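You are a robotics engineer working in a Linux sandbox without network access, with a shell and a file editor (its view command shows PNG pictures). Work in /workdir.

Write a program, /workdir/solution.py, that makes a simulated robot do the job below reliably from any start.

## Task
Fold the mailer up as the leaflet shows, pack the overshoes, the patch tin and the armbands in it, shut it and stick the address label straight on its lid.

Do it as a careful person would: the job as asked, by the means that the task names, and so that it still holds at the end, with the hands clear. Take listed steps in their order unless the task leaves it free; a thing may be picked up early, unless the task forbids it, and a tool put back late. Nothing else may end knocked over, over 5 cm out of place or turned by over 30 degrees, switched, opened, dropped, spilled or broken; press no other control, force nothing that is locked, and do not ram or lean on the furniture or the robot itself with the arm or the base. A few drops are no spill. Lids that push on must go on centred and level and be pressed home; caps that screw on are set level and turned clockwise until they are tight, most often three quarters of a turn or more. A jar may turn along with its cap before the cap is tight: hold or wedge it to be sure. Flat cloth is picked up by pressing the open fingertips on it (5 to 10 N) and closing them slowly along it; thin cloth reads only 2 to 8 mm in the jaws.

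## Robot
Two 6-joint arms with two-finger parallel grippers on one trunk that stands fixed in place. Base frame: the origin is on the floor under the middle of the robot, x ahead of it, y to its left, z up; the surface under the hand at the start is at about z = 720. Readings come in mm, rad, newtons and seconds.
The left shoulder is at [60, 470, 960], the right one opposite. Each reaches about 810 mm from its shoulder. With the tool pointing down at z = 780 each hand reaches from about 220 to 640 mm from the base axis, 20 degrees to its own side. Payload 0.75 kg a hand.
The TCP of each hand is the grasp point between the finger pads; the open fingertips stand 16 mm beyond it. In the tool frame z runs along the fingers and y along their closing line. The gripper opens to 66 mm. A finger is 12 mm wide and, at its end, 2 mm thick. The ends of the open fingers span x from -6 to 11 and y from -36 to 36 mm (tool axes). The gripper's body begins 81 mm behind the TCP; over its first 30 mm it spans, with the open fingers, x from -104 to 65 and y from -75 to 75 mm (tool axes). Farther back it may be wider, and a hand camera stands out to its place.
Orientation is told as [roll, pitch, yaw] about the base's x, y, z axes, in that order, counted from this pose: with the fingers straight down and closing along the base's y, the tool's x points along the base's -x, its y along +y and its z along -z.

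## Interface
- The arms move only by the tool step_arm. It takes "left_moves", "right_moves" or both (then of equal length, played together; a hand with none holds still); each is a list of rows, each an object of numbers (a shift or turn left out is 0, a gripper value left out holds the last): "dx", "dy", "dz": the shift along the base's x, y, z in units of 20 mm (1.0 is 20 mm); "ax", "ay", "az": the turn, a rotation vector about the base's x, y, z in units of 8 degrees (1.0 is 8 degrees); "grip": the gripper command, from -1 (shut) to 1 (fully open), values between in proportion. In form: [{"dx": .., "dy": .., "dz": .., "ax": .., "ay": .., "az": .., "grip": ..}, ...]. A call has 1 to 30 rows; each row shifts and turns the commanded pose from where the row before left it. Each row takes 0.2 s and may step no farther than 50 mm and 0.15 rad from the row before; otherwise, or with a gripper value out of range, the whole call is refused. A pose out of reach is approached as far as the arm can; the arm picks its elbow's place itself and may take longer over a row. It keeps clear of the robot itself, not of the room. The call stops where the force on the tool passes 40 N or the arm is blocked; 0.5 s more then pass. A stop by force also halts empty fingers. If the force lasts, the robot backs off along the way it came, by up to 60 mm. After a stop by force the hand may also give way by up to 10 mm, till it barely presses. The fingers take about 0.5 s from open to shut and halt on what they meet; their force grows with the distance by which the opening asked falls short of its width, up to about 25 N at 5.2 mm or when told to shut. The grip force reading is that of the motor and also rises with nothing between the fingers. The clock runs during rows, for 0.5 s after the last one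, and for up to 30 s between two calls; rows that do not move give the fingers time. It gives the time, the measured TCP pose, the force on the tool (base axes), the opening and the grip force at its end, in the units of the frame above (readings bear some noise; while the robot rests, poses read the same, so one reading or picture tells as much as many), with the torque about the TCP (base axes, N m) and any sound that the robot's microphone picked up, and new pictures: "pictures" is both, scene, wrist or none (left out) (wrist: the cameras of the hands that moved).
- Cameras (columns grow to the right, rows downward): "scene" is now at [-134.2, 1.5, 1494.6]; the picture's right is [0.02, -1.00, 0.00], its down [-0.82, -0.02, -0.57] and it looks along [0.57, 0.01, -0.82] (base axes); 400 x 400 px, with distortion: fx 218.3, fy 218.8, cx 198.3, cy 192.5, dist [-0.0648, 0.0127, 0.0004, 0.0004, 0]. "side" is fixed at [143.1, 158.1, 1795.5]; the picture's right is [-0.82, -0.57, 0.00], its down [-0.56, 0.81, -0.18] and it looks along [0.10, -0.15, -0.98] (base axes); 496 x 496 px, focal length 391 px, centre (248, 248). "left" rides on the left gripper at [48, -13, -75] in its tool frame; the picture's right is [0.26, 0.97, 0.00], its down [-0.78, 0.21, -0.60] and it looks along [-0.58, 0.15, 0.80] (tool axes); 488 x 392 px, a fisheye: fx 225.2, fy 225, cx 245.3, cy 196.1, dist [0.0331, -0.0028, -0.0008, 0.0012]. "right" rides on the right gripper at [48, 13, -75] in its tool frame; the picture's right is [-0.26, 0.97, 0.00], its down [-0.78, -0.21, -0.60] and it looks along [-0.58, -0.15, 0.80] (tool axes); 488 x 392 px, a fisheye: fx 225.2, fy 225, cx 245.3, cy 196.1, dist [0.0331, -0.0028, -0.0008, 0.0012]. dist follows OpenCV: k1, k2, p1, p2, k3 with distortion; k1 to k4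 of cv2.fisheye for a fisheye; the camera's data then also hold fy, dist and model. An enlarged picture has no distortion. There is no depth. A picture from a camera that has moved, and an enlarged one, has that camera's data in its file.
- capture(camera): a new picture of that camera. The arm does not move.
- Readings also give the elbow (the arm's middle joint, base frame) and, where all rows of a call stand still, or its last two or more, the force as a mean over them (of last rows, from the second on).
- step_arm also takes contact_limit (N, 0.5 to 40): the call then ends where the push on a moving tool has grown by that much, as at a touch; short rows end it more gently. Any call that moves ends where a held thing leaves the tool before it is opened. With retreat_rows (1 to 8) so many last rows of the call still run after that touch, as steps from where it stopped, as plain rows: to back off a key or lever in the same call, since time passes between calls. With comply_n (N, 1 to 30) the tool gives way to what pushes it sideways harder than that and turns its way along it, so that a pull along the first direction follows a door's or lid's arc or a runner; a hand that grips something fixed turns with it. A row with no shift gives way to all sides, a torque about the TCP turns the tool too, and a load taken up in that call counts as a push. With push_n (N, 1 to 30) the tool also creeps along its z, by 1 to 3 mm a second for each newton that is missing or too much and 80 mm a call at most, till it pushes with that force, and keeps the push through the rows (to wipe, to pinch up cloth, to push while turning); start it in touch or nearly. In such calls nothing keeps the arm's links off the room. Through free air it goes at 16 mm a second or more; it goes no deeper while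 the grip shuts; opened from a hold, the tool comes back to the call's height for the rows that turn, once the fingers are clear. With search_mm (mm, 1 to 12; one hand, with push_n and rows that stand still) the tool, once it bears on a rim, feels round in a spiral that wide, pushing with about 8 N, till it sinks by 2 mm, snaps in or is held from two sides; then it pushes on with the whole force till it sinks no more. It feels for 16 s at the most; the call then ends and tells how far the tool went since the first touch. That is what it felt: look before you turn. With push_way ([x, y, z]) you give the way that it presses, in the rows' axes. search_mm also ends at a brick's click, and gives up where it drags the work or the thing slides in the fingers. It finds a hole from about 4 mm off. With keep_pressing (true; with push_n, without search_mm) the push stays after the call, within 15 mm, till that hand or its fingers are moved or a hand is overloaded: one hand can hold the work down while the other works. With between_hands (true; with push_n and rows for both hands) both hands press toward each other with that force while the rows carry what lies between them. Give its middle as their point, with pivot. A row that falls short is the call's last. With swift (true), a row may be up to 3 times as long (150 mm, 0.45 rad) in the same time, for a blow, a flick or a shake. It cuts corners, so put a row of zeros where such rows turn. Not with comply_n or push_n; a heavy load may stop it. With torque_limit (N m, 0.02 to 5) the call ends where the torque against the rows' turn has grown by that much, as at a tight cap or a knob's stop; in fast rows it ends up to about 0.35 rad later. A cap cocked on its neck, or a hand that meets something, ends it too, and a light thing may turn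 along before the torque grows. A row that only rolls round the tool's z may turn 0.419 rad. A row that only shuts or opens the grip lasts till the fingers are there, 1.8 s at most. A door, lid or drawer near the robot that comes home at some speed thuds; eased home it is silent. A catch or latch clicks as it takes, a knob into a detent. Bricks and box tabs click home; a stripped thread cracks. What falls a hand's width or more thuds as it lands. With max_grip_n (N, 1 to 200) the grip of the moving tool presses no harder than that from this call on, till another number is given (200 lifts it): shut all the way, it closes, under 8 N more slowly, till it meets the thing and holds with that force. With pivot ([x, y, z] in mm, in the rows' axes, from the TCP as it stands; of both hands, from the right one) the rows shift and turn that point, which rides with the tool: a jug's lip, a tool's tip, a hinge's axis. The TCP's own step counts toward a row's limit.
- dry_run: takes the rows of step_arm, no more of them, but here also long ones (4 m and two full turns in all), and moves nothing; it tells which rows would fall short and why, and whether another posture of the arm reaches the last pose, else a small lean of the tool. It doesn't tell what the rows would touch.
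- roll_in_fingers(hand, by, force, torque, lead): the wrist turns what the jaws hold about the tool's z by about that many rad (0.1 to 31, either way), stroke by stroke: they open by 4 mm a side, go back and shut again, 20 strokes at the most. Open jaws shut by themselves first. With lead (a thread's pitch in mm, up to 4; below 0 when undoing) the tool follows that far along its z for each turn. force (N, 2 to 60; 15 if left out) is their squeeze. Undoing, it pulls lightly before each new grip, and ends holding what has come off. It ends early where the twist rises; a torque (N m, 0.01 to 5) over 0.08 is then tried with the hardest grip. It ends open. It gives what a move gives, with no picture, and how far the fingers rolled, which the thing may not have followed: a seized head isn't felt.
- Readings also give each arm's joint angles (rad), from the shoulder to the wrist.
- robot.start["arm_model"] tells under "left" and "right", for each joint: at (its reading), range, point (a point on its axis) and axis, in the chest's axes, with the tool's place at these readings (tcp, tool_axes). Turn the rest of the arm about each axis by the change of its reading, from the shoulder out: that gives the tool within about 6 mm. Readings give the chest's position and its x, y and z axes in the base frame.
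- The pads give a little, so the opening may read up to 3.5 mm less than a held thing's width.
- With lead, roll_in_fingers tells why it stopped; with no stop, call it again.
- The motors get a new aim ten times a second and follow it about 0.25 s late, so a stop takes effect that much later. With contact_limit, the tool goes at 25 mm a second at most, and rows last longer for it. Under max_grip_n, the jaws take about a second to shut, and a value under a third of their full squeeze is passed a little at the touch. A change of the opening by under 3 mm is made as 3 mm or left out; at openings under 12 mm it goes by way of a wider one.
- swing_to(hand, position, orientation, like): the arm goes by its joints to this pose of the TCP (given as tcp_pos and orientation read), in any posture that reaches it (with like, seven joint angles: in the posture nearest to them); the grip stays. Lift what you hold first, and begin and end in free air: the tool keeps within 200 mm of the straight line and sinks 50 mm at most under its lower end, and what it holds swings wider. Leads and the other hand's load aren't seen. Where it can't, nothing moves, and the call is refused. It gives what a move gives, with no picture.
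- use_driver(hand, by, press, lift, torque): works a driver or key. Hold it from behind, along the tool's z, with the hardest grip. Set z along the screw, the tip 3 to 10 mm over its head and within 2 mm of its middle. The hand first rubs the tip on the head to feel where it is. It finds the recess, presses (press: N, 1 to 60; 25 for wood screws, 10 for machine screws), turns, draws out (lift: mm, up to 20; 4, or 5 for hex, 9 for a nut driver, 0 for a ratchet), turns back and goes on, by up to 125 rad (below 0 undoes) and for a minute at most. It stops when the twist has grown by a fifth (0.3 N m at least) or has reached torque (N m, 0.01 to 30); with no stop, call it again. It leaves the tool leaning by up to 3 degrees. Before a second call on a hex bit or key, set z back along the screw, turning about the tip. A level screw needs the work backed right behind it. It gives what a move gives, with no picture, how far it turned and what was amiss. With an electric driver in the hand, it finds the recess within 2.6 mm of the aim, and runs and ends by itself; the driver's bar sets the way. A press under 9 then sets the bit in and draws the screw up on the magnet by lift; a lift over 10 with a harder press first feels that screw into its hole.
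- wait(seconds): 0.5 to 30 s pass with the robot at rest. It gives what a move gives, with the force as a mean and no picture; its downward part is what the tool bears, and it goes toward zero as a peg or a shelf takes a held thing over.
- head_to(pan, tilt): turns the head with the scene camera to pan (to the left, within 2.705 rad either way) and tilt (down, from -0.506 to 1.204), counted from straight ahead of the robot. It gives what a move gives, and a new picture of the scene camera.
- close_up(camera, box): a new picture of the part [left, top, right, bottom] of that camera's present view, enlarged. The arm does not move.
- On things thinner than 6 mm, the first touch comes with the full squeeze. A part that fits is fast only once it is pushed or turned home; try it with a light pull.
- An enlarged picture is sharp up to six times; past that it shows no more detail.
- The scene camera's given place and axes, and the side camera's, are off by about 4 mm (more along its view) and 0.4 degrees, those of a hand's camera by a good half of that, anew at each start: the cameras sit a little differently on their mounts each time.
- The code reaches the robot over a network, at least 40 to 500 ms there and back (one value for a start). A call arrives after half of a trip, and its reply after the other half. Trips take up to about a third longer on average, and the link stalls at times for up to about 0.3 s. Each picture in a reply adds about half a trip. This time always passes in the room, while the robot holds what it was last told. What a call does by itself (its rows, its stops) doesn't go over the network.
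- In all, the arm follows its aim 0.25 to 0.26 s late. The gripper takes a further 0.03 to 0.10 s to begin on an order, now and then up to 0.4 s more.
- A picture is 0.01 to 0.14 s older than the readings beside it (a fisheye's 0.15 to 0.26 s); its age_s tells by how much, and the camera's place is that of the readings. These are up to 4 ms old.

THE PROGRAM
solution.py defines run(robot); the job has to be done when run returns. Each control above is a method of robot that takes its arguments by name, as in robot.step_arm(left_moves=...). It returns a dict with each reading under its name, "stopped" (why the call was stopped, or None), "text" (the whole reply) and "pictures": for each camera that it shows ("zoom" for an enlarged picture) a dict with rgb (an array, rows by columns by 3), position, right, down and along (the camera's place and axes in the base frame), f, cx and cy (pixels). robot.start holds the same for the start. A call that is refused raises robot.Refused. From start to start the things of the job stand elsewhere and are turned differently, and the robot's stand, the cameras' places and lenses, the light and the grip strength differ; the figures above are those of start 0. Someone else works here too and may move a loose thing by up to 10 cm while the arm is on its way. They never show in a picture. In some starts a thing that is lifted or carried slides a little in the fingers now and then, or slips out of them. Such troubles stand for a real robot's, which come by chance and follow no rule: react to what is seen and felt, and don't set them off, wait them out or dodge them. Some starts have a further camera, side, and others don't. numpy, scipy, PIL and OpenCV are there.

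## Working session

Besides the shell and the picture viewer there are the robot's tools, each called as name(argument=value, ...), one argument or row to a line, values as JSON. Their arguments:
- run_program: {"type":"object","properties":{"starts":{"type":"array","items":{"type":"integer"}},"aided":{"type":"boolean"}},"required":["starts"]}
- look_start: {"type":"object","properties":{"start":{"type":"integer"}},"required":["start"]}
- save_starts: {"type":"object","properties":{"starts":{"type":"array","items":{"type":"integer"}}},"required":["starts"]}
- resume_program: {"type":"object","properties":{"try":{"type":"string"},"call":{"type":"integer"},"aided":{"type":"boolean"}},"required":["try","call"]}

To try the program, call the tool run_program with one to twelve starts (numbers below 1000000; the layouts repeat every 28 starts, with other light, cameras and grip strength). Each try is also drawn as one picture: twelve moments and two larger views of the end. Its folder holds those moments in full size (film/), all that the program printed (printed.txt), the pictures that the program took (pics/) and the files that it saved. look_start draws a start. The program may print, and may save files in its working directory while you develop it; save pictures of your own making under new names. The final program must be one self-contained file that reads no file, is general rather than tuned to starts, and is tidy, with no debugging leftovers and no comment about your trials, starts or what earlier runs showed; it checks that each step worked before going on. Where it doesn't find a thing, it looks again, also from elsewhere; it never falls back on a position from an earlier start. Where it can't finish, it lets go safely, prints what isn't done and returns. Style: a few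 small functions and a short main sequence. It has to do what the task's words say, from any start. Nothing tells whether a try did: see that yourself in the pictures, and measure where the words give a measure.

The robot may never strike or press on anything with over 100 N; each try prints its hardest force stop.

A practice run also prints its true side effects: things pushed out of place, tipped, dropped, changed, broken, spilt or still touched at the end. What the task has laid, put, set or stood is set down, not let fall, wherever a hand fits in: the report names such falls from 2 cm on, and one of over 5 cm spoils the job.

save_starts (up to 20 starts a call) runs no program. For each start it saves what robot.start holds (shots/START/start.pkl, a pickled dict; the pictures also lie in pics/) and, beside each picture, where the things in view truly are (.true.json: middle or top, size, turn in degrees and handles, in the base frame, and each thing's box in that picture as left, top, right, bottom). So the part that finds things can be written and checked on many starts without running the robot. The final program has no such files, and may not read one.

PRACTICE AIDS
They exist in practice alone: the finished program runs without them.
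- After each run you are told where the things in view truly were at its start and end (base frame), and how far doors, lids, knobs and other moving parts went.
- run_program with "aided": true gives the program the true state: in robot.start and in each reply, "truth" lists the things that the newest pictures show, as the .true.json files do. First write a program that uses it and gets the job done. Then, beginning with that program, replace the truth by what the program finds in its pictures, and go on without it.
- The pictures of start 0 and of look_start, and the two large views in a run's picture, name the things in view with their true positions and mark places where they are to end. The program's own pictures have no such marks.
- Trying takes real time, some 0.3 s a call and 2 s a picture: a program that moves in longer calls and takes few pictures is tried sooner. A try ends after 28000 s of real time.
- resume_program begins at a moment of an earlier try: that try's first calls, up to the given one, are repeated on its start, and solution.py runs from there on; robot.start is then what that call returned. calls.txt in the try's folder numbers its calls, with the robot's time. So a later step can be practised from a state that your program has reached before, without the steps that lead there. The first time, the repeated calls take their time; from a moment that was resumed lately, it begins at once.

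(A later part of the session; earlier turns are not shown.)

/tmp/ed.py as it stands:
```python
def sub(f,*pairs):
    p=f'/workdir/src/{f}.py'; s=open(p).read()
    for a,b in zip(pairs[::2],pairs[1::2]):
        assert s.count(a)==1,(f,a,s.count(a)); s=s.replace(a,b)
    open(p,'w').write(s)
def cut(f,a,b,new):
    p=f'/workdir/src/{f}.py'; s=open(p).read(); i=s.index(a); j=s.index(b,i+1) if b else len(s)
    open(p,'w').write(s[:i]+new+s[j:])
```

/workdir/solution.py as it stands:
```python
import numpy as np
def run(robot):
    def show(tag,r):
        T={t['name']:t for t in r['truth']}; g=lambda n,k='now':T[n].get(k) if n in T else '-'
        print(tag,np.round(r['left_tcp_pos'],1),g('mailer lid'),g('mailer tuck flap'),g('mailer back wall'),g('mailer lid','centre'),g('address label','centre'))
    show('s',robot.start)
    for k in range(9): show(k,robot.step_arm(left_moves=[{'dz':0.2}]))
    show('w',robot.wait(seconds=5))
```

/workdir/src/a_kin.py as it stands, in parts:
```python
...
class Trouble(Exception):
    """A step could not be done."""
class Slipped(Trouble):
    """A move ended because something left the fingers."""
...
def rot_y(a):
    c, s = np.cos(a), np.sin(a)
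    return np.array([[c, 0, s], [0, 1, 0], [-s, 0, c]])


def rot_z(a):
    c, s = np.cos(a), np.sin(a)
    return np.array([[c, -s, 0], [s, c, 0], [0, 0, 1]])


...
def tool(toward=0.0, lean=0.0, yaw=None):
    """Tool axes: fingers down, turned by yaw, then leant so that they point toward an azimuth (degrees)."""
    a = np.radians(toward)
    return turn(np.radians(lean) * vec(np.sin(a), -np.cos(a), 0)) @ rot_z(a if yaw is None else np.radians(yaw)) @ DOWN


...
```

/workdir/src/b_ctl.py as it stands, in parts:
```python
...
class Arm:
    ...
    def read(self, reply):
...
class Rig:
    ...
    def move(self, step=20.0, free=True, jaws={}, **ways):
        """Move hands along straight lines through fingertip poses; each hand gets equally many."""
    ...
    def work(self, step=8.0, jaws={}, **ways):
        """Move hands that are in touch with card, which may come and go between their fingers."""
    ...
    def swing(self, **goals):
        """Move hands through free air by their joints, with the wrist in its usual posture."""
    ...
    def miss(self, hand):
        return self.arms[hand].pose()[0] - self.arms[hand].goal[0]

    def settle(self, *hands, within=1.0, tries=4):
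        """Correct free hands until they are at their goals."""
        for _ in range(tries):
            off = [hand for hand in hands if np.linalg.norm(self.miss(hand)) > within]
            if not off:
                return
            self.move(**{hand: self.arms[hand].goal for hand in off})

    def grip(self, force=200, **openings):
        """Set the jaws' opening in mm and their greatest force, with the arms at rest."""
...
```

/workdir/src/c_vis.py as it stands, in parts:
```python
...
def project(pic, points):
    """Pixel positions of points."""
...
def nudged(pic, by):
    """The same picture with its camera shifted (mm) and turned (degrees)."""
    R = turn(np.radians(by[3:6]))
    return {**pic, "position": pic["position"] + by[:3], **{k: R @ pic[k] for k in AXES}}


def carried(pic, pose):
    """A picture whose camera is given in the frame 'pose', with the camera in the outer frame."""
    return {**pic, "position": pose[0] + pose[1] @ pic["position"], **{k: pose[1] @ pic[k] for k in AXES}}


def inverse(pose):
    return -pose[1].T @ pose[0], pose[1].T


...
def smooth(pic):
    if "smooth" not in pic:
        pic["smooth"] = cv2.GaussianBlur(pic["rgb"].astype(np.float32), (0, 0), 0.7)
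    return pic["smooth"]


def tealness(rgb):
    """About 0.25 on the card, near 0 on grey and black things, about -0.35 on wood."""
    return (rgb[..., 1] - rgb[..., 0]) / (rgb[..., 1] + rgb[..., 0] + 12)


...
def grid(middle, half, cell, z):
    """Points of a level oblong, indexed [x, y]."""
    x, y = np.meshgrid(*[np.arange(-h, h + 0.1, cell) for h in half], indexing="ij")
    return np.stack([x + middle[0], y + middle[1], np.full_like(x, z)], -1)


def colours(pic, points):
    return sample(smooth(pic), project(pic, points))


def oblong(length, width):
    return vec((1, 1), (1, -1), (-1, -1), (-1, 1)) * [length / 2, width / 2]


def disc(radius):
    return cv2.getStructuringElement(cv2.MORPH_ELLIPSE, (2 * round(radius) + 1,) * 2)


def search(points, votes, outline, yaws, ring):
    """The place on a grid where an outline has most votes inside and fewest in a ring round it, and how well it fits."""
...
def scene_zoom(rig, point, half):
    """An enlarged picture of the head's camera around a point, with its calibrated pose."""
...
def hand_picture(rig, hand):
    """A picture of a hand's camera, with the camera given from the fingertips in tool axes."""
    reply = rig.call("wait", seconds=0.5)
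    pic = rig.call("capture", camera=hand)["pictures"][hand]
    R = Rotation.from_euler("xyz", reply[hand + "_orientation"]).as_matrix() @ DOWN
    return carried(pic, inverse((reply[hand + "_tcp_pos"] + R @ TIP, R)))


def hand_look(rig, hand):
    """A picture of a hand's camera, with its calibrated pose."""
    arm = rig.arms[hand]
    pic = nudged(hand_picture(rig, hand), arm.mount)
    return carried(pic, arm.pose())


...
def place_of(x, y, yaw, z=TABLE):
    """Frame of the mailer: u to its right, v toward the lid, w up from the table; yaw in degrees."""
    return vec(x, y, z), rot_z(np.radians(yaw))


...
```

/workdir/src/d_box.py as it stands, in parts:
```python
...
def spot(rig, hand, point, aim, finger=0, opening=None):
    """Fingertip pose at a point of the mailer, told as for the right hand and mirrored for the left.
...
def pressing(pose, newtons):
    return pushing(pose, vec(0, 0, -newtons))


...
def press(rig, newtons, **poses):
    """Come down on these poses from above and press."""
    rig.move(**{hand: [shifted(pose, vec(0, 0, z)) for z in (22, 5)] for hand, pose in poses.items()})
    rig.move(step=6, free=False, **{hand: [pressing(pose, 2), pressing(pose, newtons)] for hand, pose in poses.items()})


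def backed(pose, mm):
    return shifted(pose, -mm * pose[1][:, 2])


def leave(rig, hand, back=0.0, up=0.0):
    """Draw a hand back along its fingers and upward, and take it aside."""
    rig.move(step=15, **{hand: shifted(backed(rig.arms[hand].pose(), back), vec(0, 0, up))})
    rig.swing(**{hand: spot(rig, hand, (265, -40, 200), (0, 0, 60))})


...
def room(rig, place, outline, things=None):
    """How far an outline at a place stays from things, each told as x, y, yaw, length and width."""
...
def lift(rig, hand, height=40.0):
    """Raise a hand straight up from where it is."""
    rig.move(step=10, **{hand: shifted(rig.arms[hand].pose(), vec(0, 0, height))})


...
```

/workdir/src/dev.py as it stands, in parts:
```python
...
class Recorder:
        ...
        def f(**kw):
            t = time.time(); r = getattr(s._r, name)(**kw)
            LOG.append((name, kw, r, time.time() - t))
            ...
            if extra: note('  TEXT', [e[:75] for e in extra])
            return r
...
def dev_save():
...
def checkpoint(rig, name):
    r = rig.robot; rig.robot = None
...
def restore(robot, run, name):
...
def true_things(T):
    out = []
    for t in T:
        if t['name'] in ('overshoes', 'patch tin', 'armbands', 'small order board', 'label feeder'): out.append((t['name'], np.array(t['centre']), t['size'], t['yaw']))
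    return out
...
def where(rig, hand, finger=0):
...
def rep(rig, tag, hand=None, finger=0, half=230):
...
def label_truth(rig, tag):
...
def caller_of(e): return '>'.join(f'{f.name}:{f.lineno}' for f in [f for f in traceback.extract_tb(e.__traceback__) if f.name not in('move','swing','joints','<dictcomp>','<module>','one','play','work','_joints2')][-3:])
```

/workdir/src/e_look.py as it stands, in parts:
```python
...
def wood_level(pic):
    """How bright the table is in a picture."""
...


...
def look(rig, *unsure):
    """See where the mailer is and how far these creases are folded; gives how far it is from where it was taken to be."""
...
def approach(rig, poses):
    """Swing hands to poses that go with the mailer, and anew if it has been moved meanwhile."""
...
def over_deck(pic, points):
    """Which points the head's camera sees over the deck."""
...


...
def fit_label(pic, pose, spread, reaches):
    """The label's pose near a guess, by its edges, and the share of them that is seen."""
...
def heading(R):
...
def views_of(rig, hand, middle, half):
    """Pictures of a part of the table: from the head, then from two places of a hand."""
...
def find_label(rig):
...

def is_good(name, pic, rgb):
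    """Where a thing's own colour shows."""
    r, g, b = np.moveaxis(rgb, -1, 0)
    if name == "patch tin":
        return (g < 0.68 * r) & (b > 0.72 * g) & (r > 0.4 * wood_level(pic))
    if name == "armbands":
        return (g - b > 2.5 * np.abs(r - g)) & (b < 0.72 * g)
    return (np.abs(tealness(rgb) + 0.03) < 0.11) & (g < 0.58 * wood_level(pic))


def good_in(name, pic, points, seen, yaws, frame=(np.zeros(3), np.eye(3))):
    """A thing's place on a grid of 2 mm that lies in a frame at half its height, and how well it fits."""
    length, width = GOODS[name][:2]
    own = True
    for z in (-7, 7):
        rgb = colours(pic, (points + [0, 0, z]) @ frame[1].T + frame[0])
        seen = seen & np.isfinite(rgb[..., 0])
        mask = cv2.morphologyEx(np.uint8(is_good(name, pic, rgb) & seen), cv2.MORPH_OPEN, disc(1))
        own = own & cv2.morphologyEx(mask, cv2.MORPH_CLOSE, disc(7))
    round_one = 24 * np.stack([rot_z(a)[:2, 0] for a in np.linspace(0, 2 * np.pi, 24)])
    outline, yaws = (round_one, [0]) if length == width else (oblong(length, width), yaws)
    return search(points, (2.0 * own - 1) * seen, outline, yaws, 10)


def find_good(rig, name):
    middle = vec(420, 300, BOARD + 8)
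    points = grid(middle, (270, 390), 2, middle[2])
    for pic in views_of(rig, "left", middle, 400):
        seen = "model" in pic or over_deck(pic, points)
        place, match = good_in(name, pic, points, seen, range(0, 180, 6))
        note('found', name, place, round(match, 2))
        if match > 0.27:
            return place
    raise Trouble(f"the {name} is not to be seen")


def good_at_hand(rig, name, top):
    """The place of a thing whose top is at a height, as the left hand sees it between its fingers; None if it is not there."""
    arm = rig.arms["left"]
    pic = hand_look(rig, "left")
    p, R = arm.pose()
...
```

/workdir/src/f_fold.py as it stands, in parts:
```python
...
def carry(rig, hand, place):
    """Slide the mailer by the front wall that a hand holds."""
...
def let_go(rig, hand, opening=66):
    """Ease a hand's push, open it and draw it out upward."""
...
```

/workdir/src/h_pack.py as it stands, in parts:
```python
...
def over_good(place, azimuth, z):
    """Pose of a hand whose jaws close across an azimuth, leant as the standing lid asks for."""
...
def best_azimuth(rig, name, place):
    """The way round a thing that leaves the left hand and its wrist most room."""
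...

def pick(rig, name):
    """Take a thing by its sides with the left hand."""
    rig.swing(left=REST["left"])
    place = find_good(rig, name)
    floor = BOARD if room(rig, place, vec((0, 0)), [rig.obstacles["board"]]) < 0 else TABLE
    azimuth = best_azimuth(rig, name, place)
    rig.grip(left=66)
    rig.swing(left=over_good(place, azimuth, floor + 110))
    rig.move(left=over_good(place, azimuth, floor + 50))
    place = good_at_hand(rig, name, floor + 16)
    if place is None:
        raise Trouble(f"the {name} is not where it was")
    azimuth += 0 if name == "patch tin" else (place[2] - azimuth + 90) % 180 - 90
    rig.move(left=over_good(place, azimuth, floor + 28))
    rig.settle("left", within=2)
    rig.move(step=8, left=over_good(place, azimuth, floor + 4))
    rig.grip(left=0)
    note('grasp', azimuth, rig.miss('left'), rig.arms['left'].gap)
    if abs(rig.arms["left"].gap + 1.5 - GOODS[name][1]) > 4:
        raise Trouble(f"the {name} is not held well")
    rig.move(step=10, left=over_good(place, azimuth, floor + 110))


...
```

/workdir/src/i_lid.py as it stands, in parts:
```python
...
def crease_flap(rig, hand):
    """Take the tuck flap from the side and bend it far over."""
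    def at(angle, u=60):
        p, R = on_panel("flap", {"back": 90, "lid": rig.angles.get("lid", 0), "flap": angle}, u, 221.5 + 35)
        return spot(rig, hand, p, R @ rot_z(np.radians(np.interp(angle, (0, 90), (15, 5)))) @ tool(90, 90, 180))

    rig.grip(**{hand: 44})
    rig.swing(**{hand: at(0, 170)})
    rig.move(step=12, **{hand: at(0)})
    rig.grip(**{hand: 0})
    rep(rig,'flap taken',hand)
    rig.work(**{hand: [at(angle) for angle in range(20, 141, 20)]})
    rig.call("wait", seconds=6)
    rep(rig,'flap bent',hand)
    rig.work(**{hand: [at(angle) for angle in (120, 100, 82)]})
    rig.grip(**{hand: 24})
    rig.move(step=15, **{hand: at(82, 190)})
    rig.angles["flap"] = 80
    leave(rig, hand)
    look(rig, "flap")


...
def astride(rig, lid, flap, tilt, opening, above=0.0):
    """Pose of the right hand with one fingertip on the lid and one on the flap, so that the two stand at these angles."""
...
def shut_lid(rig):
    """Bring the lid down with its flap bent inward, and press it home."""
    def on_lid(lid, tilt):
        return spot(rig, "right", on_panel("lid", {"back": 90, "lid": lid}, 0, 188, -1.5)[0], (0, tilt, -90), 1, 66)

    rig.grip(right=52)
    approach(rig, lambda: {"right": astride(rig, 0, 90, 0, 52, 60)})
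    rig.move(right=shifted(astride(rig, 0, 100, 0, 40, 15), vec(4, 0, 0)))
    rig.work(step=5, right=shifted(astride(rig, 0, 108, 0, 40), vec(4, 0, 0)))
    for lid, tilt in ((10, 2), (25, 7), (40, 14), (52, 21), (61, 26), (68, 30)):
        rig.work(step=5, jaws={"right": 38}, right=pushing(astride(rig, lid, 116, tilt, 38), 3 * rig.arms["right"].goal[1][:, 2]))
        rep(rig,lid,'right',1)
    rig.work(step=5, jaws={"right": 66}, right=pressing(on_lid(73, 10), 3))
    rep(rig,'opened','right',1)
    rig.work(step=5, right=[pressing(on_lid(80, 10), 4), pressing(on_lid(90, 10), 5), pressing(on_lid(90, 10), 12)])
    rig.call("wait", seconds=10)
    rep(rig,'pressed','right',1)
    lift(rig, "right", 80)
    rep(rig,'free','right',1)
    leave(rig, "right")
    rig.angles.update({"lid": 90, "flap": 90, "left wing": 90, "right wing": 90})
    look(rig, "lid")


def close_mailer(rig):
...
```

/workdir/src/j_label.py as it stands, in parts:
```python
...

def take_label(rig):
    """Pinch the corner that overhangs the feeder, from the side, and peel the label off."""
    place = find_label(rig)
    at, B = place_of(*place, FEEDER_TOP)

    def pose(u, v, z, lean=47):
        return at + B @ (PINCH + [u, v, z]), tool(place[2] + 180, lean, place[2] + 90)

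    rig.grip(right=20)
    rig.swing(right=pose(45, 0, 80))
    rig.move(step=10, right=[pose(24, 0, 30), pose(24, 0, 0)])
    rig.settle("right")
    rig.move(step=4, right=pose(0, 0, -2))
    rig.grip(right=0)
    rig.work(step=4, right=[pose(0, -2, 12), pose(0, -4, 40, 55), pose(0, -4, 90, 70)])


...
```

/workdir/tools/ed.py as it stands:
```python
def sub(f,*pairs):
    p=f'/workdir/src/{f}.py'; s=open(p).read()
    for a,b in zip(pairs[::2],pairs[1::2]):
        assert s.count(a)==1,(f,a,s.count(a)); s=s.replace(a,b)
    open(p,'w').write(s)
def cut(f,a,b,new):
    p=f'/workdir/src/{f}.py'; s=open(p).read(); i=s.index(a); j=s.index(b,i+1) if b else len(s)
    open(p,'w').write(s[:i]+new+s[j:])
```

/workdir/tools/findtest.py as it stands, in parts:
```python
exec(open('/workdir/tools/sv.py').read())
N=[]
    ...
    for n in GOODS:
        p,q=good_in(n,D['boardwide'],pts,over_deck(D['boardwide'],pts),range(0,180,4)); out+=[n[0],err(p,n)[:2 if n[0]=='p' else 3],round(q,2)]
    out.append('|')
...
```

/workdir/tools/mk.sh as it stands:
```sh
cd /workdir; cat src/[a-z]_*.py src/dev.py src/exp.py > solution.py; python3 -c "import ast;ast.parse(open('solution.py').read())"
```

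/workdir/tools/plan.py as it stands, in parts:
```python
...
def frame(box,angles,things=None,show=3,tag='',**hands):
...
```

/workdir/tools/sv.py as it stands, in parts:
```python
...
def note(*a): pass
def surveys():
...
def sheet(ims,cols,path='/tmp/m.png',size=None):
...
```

```bash
cd /workdir && cat > /tmp/a.py <<'E'
exec(open('/workdir/tools/sv.py').read())
S=surveys(); ims=[]
for k,D in S.items():
    T=D['T']; m=D['start']['mailer']; off=D['blank']-[*m['centre'][:2],m['yaw']]
    c=np.array(T['overshoes']['centre'][:2])+off[:2]
    pts=grid(c,(70,70),1,BOARD+8)
    for pic in (D['boardwide'],D['wrist'][0][1]):
        rgb=colours(pic,pts)
        ims+= [rgb[::-1,::-1], np.repeat(255.*is_good('overshoes',pic,rgb)[::-1,::-1,None],3,2)]
sheet(ims,8)
cv2.imwrite('/tmp/b.png',np.hstack([S[k]['boardwide']['rgb'] for k in (3,13,20)])[...,::-1])
E
python3 /tmp/a.py
```

```text
(no output)
```

View /tmp/m.png

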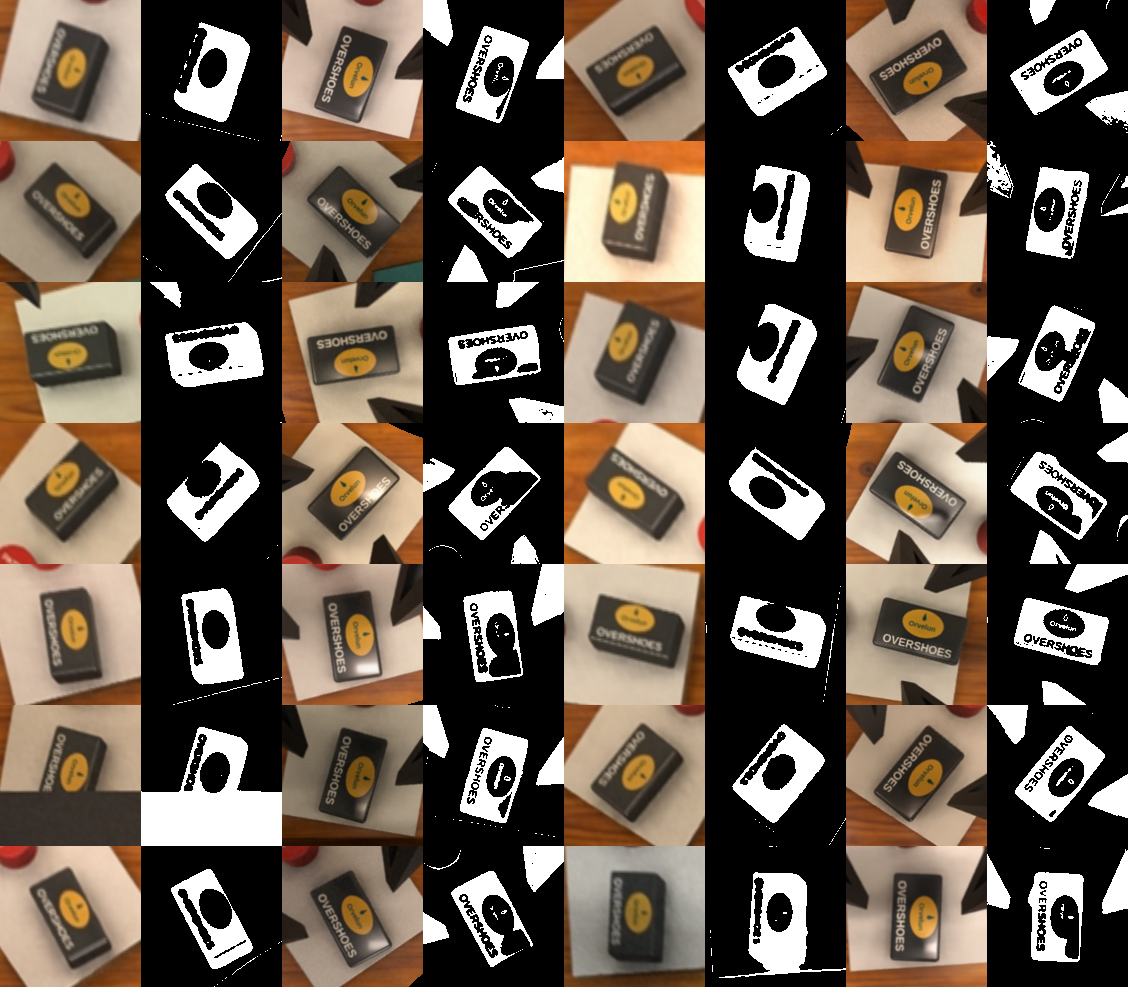

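View /tmp/b.png

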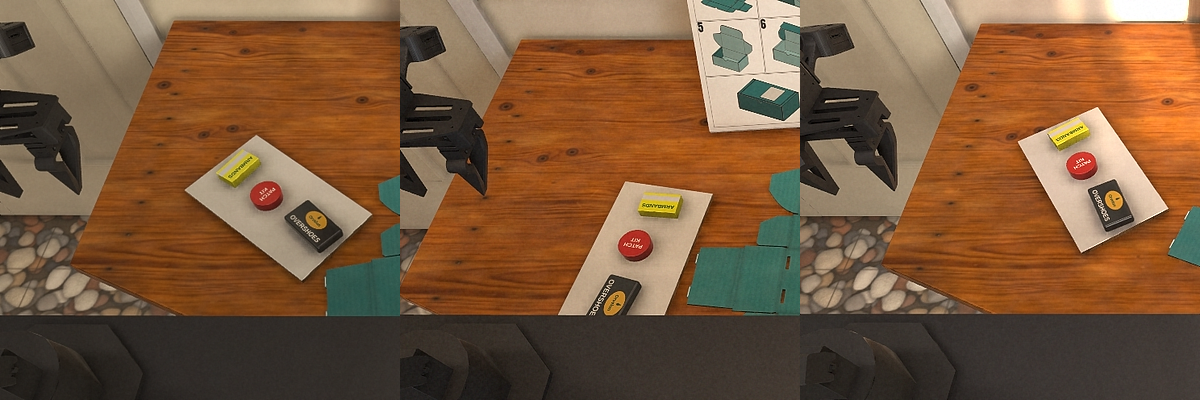

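```bash
cd /workdir && ls runs/088_start9/pics | tail -8; cat > /tmp/a.py <<'E'
exec(open('/workdir/tools/sv.py').read())
import os,json
d='/workdir/runs/088_start9/pics/'
fs=sorted(f for f in os.listdir(d) if f.endswith('.png'))[-4:]
print(fs); print(open(d+fs[0][:-4]+'.json').read()[:600])
sheet([cv2.imread(d+f)[...,::-1] for f in fs],4)
E
python3 /tmp/a.py; tail -20 runs/088_start9/printed.txt
```

```text
635_zoom.json
635_zoom.png
637_zoom.json
637_zoom.png
644_zoom.json
644_zoom.png
663_zoom.json
663_zoom.png
['635_zoom.png', '637_zoom.png', '644_zoom.png', '663_zoom.png']
{"position": [-136.7, -0.1, 1491.6], "right": [-0.0003, -1.0, 0.0], "down": [-0.8423, 0.0003, -0.539], "along": [0.539, -0.0002, -0.8423], "f": 1303.0, "cx": 216.7, "cy": 301.5, "age_s": 0.029}
DONE
```

View /tmp/m.png

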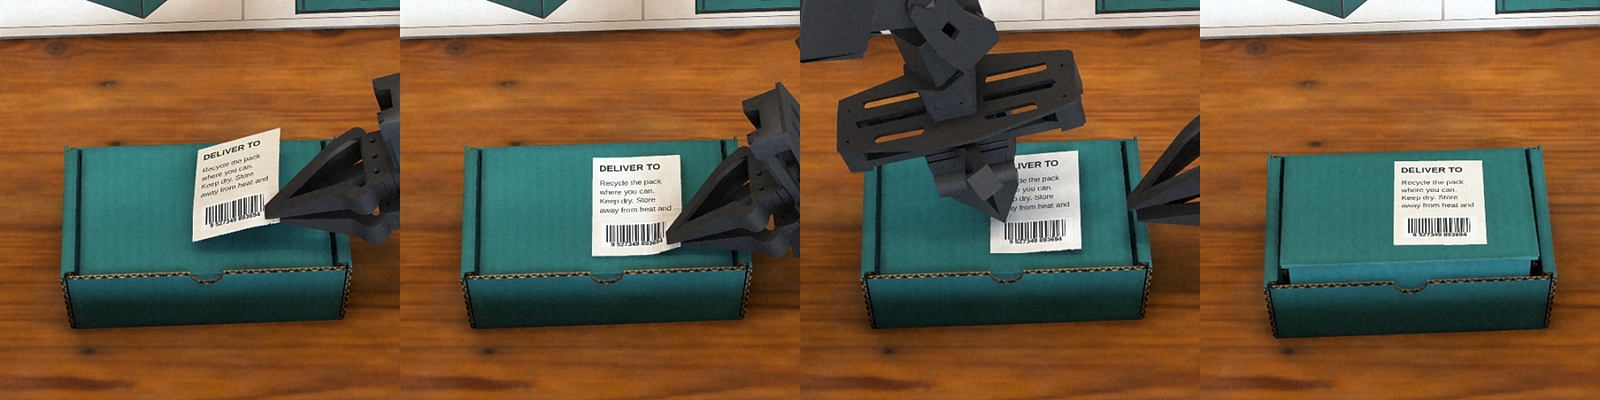

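```bash
cd /workdir && cat > /tmp/e.py <<'E'
exec(open('/workdir/tools/ed.py').read())
sub('c_vis','''    """A picture of a hand's camera, with its calibrated pose."""
    arm = rig.arms[hand]
    pic = nudged(hand_picture(rig, hand), arm.mount)
    return carried(pic, arm.pose())
''','''    """A picture of a hand's camera, with its calibrated pose and with the fingers blotted out."""
    arm = rig.arms[hand]
    pic = nudged(hand_picture(rig, hand), arm.mount)
    blot_fingers(pic, arm.gap)
    return carried(pic, arm.pose())


def blot_fingers(pic, gap):
    for s in (1, -1):
        corners = [(x, s * (gap / 2 + y), -d) for d in range(-2, 63, 8) for x in (-6.5 - 0.36 * d, 6.5 + 0.2 * d) for y in (-1.5, 4 + 0.42 * d)]
        cv2.fillConvexPoly(smooth(pic), cv2.convexHull(np.int32(project(pic, corners))), (np.nan,) * 3)
''')
cut('e_look','def is_good(',None,'''def is_good(name, pic, rgb):
    """Where a thing's own colours show, on a grid of 2 mm."""
    r, g, b = np.moveaxis(rgb, -1, 0)
    if name == "patch tin":
        return (g < 0.68 * r) & (b > 0.72 * g) & (r > 0.4 * wood_level(pic))
    if name == "armbands":
        return (g - b > 2.5 * np.abs(r - g)) & (b < 0.72 * g)
    dark = (np.abs(tealness(rgb) + 0.03) < 0.11) & (g < 0.58 * wood_level(pic))
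    logo = cv2.morphologyEx(np.uint8((g > 0.62 * r) & (g < 0.92 * r) & (b < 0.62 * g)), cv2.MORPH_OPEN, disc(2))
    logo &= cv2.morphologyEx(np.uint8(dark), cv2.MORPH_CLOSE, disc(10))
    return (dark | (logo > 0)) & (cv2.dilate(logo, disc(24)) > 0)


def good_in(name, pic, points, yaws, frame=(np.zeros(3), np.eye(3))):
    """A thing's place on a grid of 2 mm that lies in a frame at half its height, and how well it fits."""
    length, width = GOODS[name][:2]
    own = seen = True
    for z in (-7, 7):
        level = (points + [0, 0, z]) @ frame[1].T + frame[0]
        rgb = np.where(("model" in pic or over_deck(pic, level)[..., None]), colours(pic, level), np.nan)
        seen = seen & np.isfinite(rgb[..., 0])
        mask = cv2.morphologyEx(np.uint8(is_good(name, pic, rgb)), cv2.MORPH_OPEN, disc(1))
        own = own & cv2.morphologyEx(mask, cv2.MORPH_CLOSE, disc(9), borderValue=0)
    round_one = 24 * np.stack([rot_z(a)[:2, 0] for a in np.linspace(0, 2 * np.pi, 24)])
    outline, yaws = (round_one, [0]) if length == width else (oblong(length, width), yaws)
    return search(points, (2.0 * own - 1) * seen, outline, yaws, 10)


def find_good(rig, name):
    middle = vec(420, 300, BOARD + 8)
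    for pic in views_of(rig, "left", middle, 400):
        place, match = good_in(name, pic, grid(middle, (270, 390), 2, middle[2]), range(0, 180, 6))
        note('found', name, place, round(match, 2)); WRIST.append((name, pic, None, 0, place))
        if match > 0.3:
            return place
    raise Trouble(f"the {name} cannot be found")


def good_at_hand(rig, name, height):
    """The place of a thing whose middle is at a height, as the left hand sees it below or between its fingers."""
    pic = hand_look(rig, "left")
    p, R = rig.arms["left"].pose()
    at, B = place_of(*p[:2], heading(R), height)
    place, match = good_in(name, pic, grid((0, 0), (100, 80), 2, 0), range(-90, 90, 2), (at, B))
    note('at hand', name, place, round(match, 2)); WRIST.append((name, pic, (at, B), rig.arms["left"].gap, place))
    if match < 0.3:
        raise Trouble(f"the hand does not see the {name}")
    return np.r_[(at + B @ vec(*place[:2], 0))[:2], heading(R) + place[2]]
''')
E
python3 /tmp/e.py; cat > tools/findtest.py <<'E'
exec(open('/workdir/tools/sv.py').read())
class R: pass
S=surveys(); ims=[]
for k,D in S.items():
    T=D['T']; m=D['start']['mailer']; off=D['blank']-[*m['centre'][:2],m['yaw']]
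    def err(p,n,mod=180):
        e=p-off*[1,1,0]-[*T[n]['centre'][:2],T[n]['yaw']]; e[2]=(e[2]+mod/2)%mod-mod/2; return e.round().astype(int)[:2 if n[0]=='p' else 3]
    t=time.time(); out=[k]
    pts=grid((420,300),(270,390),2,BOARD+8)
    for n in GOODS:
        p,q=good_in(n,D['boardwide'],pts,range(0,180,4)); out+=[n[0],err(p,n),round(q,2)]
    out.append('|')
    for n,pic,pose,_ in D['wrist'][:3]:
        loc=carried(pic,inverse(pose)); blot_fingers(loc,66); pic=carried(loc,pose)
        az=heading(pose[1]); fr=place_of(*pose[0][:2],az,BOARD+8); pts=grid((0,0),(100,80),2,0)
        p,q=good_in(n,pic,pts,range(-90,90,2),fr); w=np.r_[(fr[0]+fr[1]@vec(*p[:2],0))[:2],az+p[2]]; out+=[n[0],err(w,n),round(q,2)]
        if n[0]=='o':
            rgb=colours(pic,(pts+[0,0,7])@fr[1].T+fr[0]); ims+=[rgb,np.repeat(255.*is_good(n,pic,rgb)[...,None],3,2)]
    print(*out,f'{time.time()-t:.1f}s')
sheet(ims,10,size=(122,152))
E
python3 tools/findtest.py
```

```text
1 o [-3 -4 -4] 0.63 p [-2  1] 0.78 a [-3  1  3] 0.79 | o [-4  3 -4] 0.76 p [-4  3] 0.77 a [-2  2  0] 0.78 0.4s
2 o [-4 -4  2] 0.66 p [-1 -2] 0.79 a [-1 -2  1] 0.79 | o [-1 -1  0] 0.81 p [-2 -1] 0.75 a [-1  1  0] 0.76 0.3s
3 o [ 0 -1 -2] 0.78 p [ 1 -1] 0.79 a [-1 -1  1] 0.79 | o [-1  0 -4] 0.77 p [1 0] 0.73 a [0 0 1] 0.8 0.4s
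4 o [-3 -1 -1] 0.77 p [-1  0] 0.79 a [ 0 -1  2] 0.79 | o [-2  1  0] 0.79 p [0 0] 0.62 a [ 1 -1 10] 0.66 0.3s
6 o [-6 -4  2] 0.64 p [-2 -2] 0.77 a [-1 -2 -3] 0.79 | o [-3  0  4] 0.77 p [-4  1] 0.57 a [-3  1  2] 0.8 0.3s
7 o [-3 -2  0] 0.75 p [ 0 -2] 0.79 a [-1 -1 -1] 0.79 | o [0 0 4] 0.78 p [0 0] 0.79 a [0 1 2] 0.75 0.3s
8 o [ 1 -2 -1] 0.75 p [-2 -2] 0.49 a [ 2 -3 -2] 0.79 | o [2 0 4] 0.63 p [-1 -2] 0.64 a [ 2  0 -2] 0.77 0.3s
10 o [-2 -2  2] 0.74 p [-1 -1] 0.79 a [-1  0 -3] 0.79 | o [2 0 4] 0.73 p [-4 -1] 0.75 a [-1  0  0] 0.77 0.3s
11 o [-2 -2 -4] 0.77 p [-4 -1] 0.8 a [-5 -1 -1] 0.78 | o [-1 -1  4] 0.62 p [-4  0] 0.7 a [-3  5 11] 0.66 0.3s
12 o [ 1 -4  0] 0.76 p [ 3 -1] 0.79 a [ 4 -3 -1] 0.79 | o [ 2 -1  0] 0.79 p [ 1 -2] 0.67 a [ 4 -3  0] 0.8 0.3s
13 o [ 2 -4  4] 0.35 p [ 0 -1] 0.77 a [-1 -2  3] 0.79 | o [-3  0  0] 0.79 p [-3  1] 0.68 a [-1  0  0] 0.8 0.3s
15 o [ 2 -4  3] 0.77 p [ 3 -2] 0.77 a [ 1 -3  2] 0.79 | o [ 0 -2  0] 0.79 p [-3 -4] 0.68 a [ 1 -2  0] 0.77 0.3s
20 o [-2  0  4] 0.8 p [-3  0] 0.8 a [-3 -1 -1] 0.79 | o [-1  2  0] 0.66 p [-3  2] 0.77 a [-4  2  1] 0.79 0.3s
27 o [-6 -7 -9] 0.69 p [-2 -2] 0.77 a [-2 -3  2] 0.77 | o [-2  2 -4] 0.71 p [-3  0] 0.78 a [-2  1  0] 0.79 0.3s
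```

View /tmp/m.png

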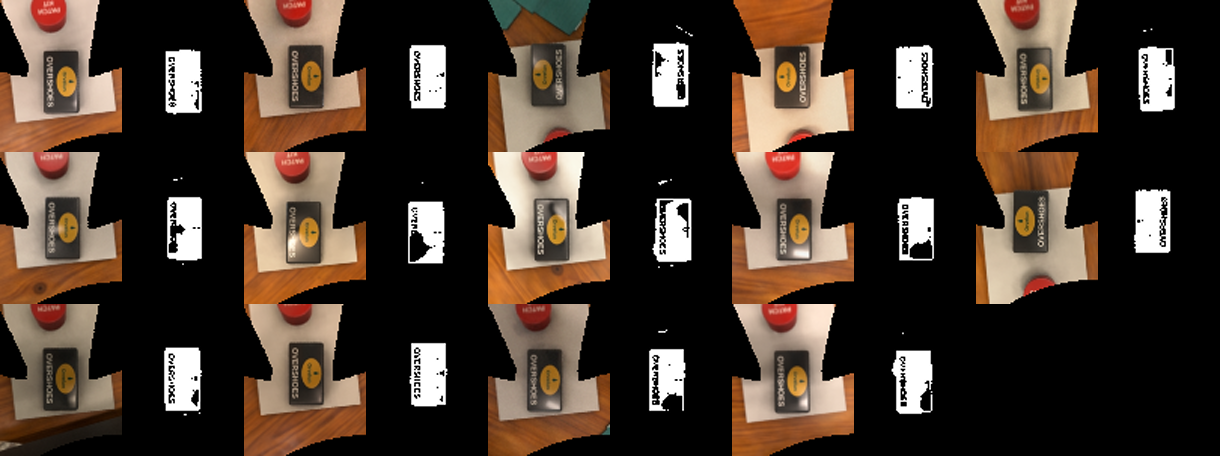

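```bash
cd /workdir && cat > /tmp/e.py <<'E'
exec(open('/workdir/tools/ed.py').read())
sub('e_look','''    return search(points, (2.0 * own - 1) * seen, outline, yaws, 10)
''','''    place, match = search(points, (2.0 * own - 1) * seen, outline, yaws, 10)
    return place, match * (4 * own.sum() > 0.3 * length * width)
''',"        if match > 0.3:\n","        if match > 0.25:\n")
cut('h_pack','def pick(',None,'''def holds(rig, name):
    return abs(rig.arms["left"].gap + 1.5 - GOODS[name][1]) < 4


def in_mailer(rig, place):
    return room(rig, place, vec((0, 0)), [(*rig.blank, 170, 105)]) < -10


def pick(rig, name, place):
    """Take a thing by its sides with the left hand."""
    floor = BOARD if room(rig, place, vec((0, 0)), [rig.obstacles["board"]]) < 5 else TABLE
    azimuth = best_azimuth(rig, name, place)
    rig.grip(left=66)
    rig.swing(left=over_good(place, azimuth, floor + 110))
    for _ in range(3):
        rig.move(left=over_good(place, azimuth, floor + 50))
        before, place = place, good_at_hand(rig, name, floor + 8)
        twist = 0 if name == "patch tin" else (place[2] - azimuth + 90) % 180 - 90
        azimuth += twist
        if np.linalg.norm(place[:2] - before[:2]) > 40 or abs(twist) > 30:
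            raise Trouble(f"the {name} has been moved")
        if np.linalg.norm(place[:2] - before[:2]) < 10 and abs(twist) < 12:
            break
    rig.move(left=over_good(place, azimuth, floor + 28))
    rig.settle("left", within=2)
    rig.move(step=8, left=over_good(place, azimuth, floor + 4))
    rig.grip(left=0)
    note('grasp', azimuth, rig.miss('left'), rig.arms['left'].gap)
    if not holds(rig, name):
        raise Trouble(f"the {name} is not held well")
    rig.move(step=10, left=over_good(place, azimuth, floor + 110))


def lay(rig, name):
    """Lay the thing that the left hand holds in its place in the mailer."""
    _, width, left, floor = GOODS[name]

    def inside(u, v, z):
        return spot(rig, "left", (u, v, z), (0, 11, 180))

    approach(rig, lambda: {"left": inside(260, -30, 125)})
    rig.move(step=15, left=[inside(150, -30, 110), inside(left, -20, 95), inside(left, 0, 75)])
    rig.settle("left", within=2)
    if not holds(rig, name):
        raise Slipped(f"the {name} is not in the hand")
    tip = rig.arms["left"].pose()[0]
    slid = (good_at_hand(rig, name, tip[2] + 4)[:2] - tip[:2]) @ place_of(*rig.blank)[1][:2, 1]
    v = 2 - np.clip(slid, -20, 12)
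    rig.move(step=10, left=[inside(left, v, 72), inside(left, v, floor + 16)])
    rig.work(step=4, left=pressing(inside(left, v, floor + 4), 3))
    rep(rig,('laid',slid),'left')
    rig.work(left=rig.arms["left"].pose())
    rig.grip(left=width + 8)
    rig.move(step=12, left=[inside(left, v - 4, floor + 25), inside(left, -5, 75)])
    place = good_at_hand(rig, name, TABLE + floor + 8)
    note('lies', place_of(*rig.blank)[1][:2,:2].T @ (place[:2]-rig.blank[:2]), (place[2]-rig.blank[2])%180)
    rig.move(step=12, left=[inside(left, -20, 95), inside(150, -30, 110), inside(260, -30, 125)])
    if not in_mailer(rig, place):
        raise Trouble(f"the {name} is not in the mailer")


def pack(rig, name):
    """Put a thing into the mailer, from wherever it is now."""
    if not holds(rig, name):
        rig.swing(**REST)
        look(rig)
        place = find_good(rig, name)
        if in_mailer(rig, place):
            return
        pick(rig, name, place)
    lay(rig, name)


def set_down_tray(rig):
    carry(rig, "left", vec(390, 15, -90))
    let_go(rig, "left", 30)
    leave(rig, "left")
''')
cut('j_label','def take_label(',None,'''LABEL_SPOT = (20, 1)        # where the leaflet shows it on the lid


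def take_label(rig):
    """Pinch the corner that overhangs the feeder, from the side, and peel the label off."""
    def pose(u, v, z, lean=47):
        at, B = place_of(*place, FEEDER_TOP)
        return at + B @ (PINCH + [u, v, z]), tool(place[2] + 180, lean, place[2] + 90)

    rig.swing(**REST)
    look(rig)
    for _ in range(3):
        place = find_label(rig)
        rig.grip(right=20)
        rig.swing(right=pose(45, 0, 80))
        rig.move(step=10, right=[pose(30, 0, 30), pose(30, 0, 0)])
        rig.settle("right")
        at, B = place_of(*place, FEEDER_TOP)
        now, share = fit_label(scene_zoom(rig, at, 90), (at, B), [3, 3, 0.1, 0.1, 0.1, 3], (16, 6, 3))
        note('label again', now[0] - at, heading(now[1]) - place[2], share)
        if share > 0.5:
            place = vec(*now[0][:2], heading(now[1]))
            break
        leave_feeder = rig.move(right=pose(45, 0, 80))
        rig.swing(right=REST["right"])
    else:
        raise Trouble("the label does not keep still")
    rig.move(step=4, right=[pose(24, 0, 0), pose(0, 0, -2)])
    rig.grip(right=0)
    rig.work(step=4, right=[pose(0, -2, 12), pose(0, -4, 40, 55), pose(0, -4, 90, 70)])


def label_offset(rig, height, droop, spread, reaches):
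    """How far the label is from its place on the lid, in mm and degrees, and the share of its edges that is seen."""
    at, B = place_of(*rig.blank)
    middle = at + B @ vec(*LABEL_SPOT, LID_TOP + height)
    pic = scene_zoom(rig, at + [0, 0, LID_TOP], 130)
    (p, R), share = fit_label(pic, (middle, B @ rot_y(np.radians(-droop))), spread, reaches)
    off = vec(*(B.T @ (p - middle))[:2], heading(B.T @ R @ rot_z(np.pi / 2)) - 90)
    note('label off', off, share); WRIST.append(('label', pic, (p, R), rig.blank, off))
    return off, share


def lay_label(rig):
    """Lay the label on the lid, its left edge first, and keep it there with the left hand while the right lets go."""
    def pose(reach, z, lean):
        p, R = spot(rig, "right", (LABEL_SPOT[0] - 30 + reach - off[0], LABEL_SPOT[1] + PINCH[1] - off[1], LID_TOP + z), (90, lean, 0))
        return p, rot_z(np.radians(-off[2])) @ R

    off = np.zeros(3)
    rig.move(step=15, right=pose(46, 90, 72))
    look(rig)
    rig.move(step=10, right=[pose(46, 90, 72), pose(46, 40, 72)])
    rig.settle("right")
    seen_off, share = label_offset(rig, 30, 24, [6, 6, 2, 5, 8, 6], (20, 10, 5, 3))
    label_truth(rig,'over')
    if share < 0.3:
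        raise Trouble("the label is not in the hand")
    rig.work(step=3, right=[pose(46, 20, 72), pose(48, 12, 69), pose(49, 7, 62)])
    rig.grip(left=0)
    rig.swing(left=on_label(rig, -18, -10, 70))
    press(rig, 6, left=on_label(rig, -18, -10))
    p, R = pose(49, 7, 62)
    free = p + 6 * R[:, 1] * np.sign(R[2, 1]), R
    rig.work(step=2, jaws={"right": 12}, right=free)
    rig.work(step=4, right=backed(free, 50))
    label_truth(rig,'free')
    leave(rig, "right", 30, 30)
    lift(rig, "left", 20)


def on_label(rig, u, v, z=0):
    return spot(rig, "left", (-LABEL_SPOT[0] - u, LABEL_SPOT[1] + v, LID_TOP + z), (90, 15, 0))


def rub_label(rig):
    """Press the label on, spot by spot."""
    for u in (-19, 0, 19):
        rig.move(left=on_label(rig, -70, -20, 70))
        look(rig)
        off, share = label_offset(rig, 0, 0, [6, 6, 0.1, 0.1, 0.1, 4], (20, 10, 5, 3))
        label_truth(rig,'row')
        for v in (28, 9, -10, -29):
            press(rig, 6, left=on_label(rig, u + off[0], v + off[1]))
            lift(rig, "left", 22)
    leave(rig, "left", 0, 40)
    look(rig)
    label_offset(rig, 0, 0, [6, 6, 0.1, 0.1, 0.1, 4], (20, 10, 5, 3))
    label_truth(rig,'done')
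''')
sub('j_label',"leave_feeder = rig.move","rig.move")
sub('i_lid','for angle in range(20, 141, 20)]})','for angle in range(20, 121, 20)]})','for angle in (120, 100, 82)]})','for angle in (100, 85, 72)]})','at(82, 190)','at(72, 190)','rig.angles["flap"] = 80','rig.angles["flap"] = 70',
 'astride(rig, lid, 116, tilt, 38)','astride(rig, lid, 112, tilt, 38)')
E
python3 /tmp/e.py; cat > src/exp.py <<'E'
def run(robot):
    robot=Recorder(robot)
    try:
        rig=restore(robot,'088_start9','right')
        set_down_tray(rig)
        for name in GOODS: pack(rig,name)
        leave(rig,'left'); look(rig)
        checkpoint(rig,'packed')
        close_mailer(rig)
        take_label(rig); checkpoint(rig,'label'); lay_label(rig); rub_label(rig); print('DONE')
    except Exception as e: print(caller_of(e), repr(e)[:150]); note(traceback.format_exc())
    finally: dev_save()
E
sh tools/mk.sh
```

```text
(no output)
```

resume_program(
  try="088_start9",
  call=373,
  aided=true,
)

```text
start 9: the program ran to its end; ended at 1177 s after 275 calls; force stops 0; side effects: none; picture: runs/090_start9/film.png
truly, at the start (base frame, mm): mailer middle [333.0, 29.0, 721.0], turned -91.0 degrees; overshoes middle [394.0, 490.0, 737.0], turned 93.0 degrees; mailer inside top [337.0, 29.0, 723.0], turned -91.0 degrees; patch tin middle [415.0, 392.0, 737.0], turned 9.0 degrees; armbands middle [418.0, 314.0, 737.0], turned 14.0 degrees; address label middle [368.0, -263.0, 795.0], turned -118.0 degrees; mailer front wall middle [247.0, 30.0, 721.0], turned to 0.0 degrees (shut 90.0, open 0.0); mailer right front ear middle [247.0, -83.0, 721.0], turned to -0.0 degrees (shut 90.0, open 0.0); small order board middle [408.0, 406.0, 724.0], turned 9.0 degrees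; mailer right outer wall middle [331.0, -96.0, 721.0], turned to -0.0 degrees (shut 90.0, open 0.0); mailer back wall middle [418.0, 29.0, 721.0], turned to -0.0 degrees (shut 90.0, open 0.0); mailer left front ear middle [250.0, 144.0, 721.0], turned to -0.0 degrees (shut 90.0, open 0.0); mailer left outer wall middle [334.0, 154.0, 721.0], turned to -0.0 degrees (shut 90.0, open 0.0); mailer right wall top middle [331.0, -130.0, 721.0], turned to 0.0 degrees (shut 90.0, open 0.0); mailer right back ear middle [416.0, -85.0, 721.0], turned to 0.0 degrees (shut 90.0, open 0.0); mailer left wall top middle [334.0, 189.0, 721.0], turned to 0.0 degrees (shut 90.0, open 0.0)
truly, at the end (base frame, mm): mailer middle [403.0, 2.0, 721.0], turned -89.0 degrees; overshoes middle [408.0, -21.0, 731.0], turned 0.0 degrees; mailer inside top [407.0, 3.0, 723.0], turned -89.0 degrees; patch tin middle [409.0, -24.0, 748.0], turned -50.0 degrees; armbands middle [404.0, 38.0, 731.0], turned 1.0 degrees; address label middle [407.0, -22.0, 784.0], turned -101.0 degrees; label feeder middle [406.0, -283.0, 757.0], turned -118.0 degrees; mailer left wall top middle [401.0, 93.0, 785.0], turned to 82.0 degrees (shut 90.0, open 0.0); mailer right wall top middle [404.0, -88.0, 785.0], turned to 81.1 degrees (shut 90.0, open 0.0); mailer left outer wall middle [401.0, 96.0, 753.0], turned to 89.6 degrees (shut 90.0, open 0.0); mailer left front ear middle [371.0, 92.0, 752.0], turned to 89.5 degrees (shut 90.0, open 0.0); mailer left lid wing middle [403.0, 85.0, 759.0], turned to 89.1 degrees (shut 90.0, open 0.0); mailer left inner wall middle [401.0, 89.0, 754.0], turned to 97.3 degrees (shut 90.0, open 0.0); mailer right outer wall middle [404.0, -91.0, 753.0], turned to 89.6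 degrees (shut 90.0, open 0.0); mailer right front ear middle [373.0, -88.0, 752.0], turned to 89.5 degrees (shut 90.0, open 0.0); mailer left back ear middle [431.0, 93.0, 751.0], turned to 89.5 degrees (shut 90.0, open 0.0)
truly, parts that move: mailer front wall turns from 90 (shut) to 0 (open) degrees: 0 at the start, 0 to 89.9 on the way, 89.4 at the end; mailer right front ear turns from 90 (shut) to 0 (open) degrees: -0 at the start, -3.3 to 160 on the way, 89.5 at the end; mailer right outer wall turns from 90 (shut) to 0 (open) degrees: -0 at the start, -0 to 90.5 on the way, 89.6 at the end; mailer back wall turns from 90 (shut) to 0 (open) degrees: -0 at the start, -0 to 144.1 on the way, 91 at the end; mailer left front ear turns from 90 (shut) to 0 (open) degrees: -0 at the start, -0 to 157.1 on the way, 89.5 at the end; mailer left outer wall turns from 90 (shut) to 0 (open) degrees: -0 at the start, -0 to 95 on the way, 89.6 at the end; mailer right wall top turns from 90 (shut) to 0 (open) degrees: 0 at the start, 0 to 99.4 on the way, 81.1 at the end; mailer right back ear turns from 90 (shut) to 0 (open) degrees: 0 at the start, -6.7 to 146 on the way, 89.5 at the end
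DONE
```

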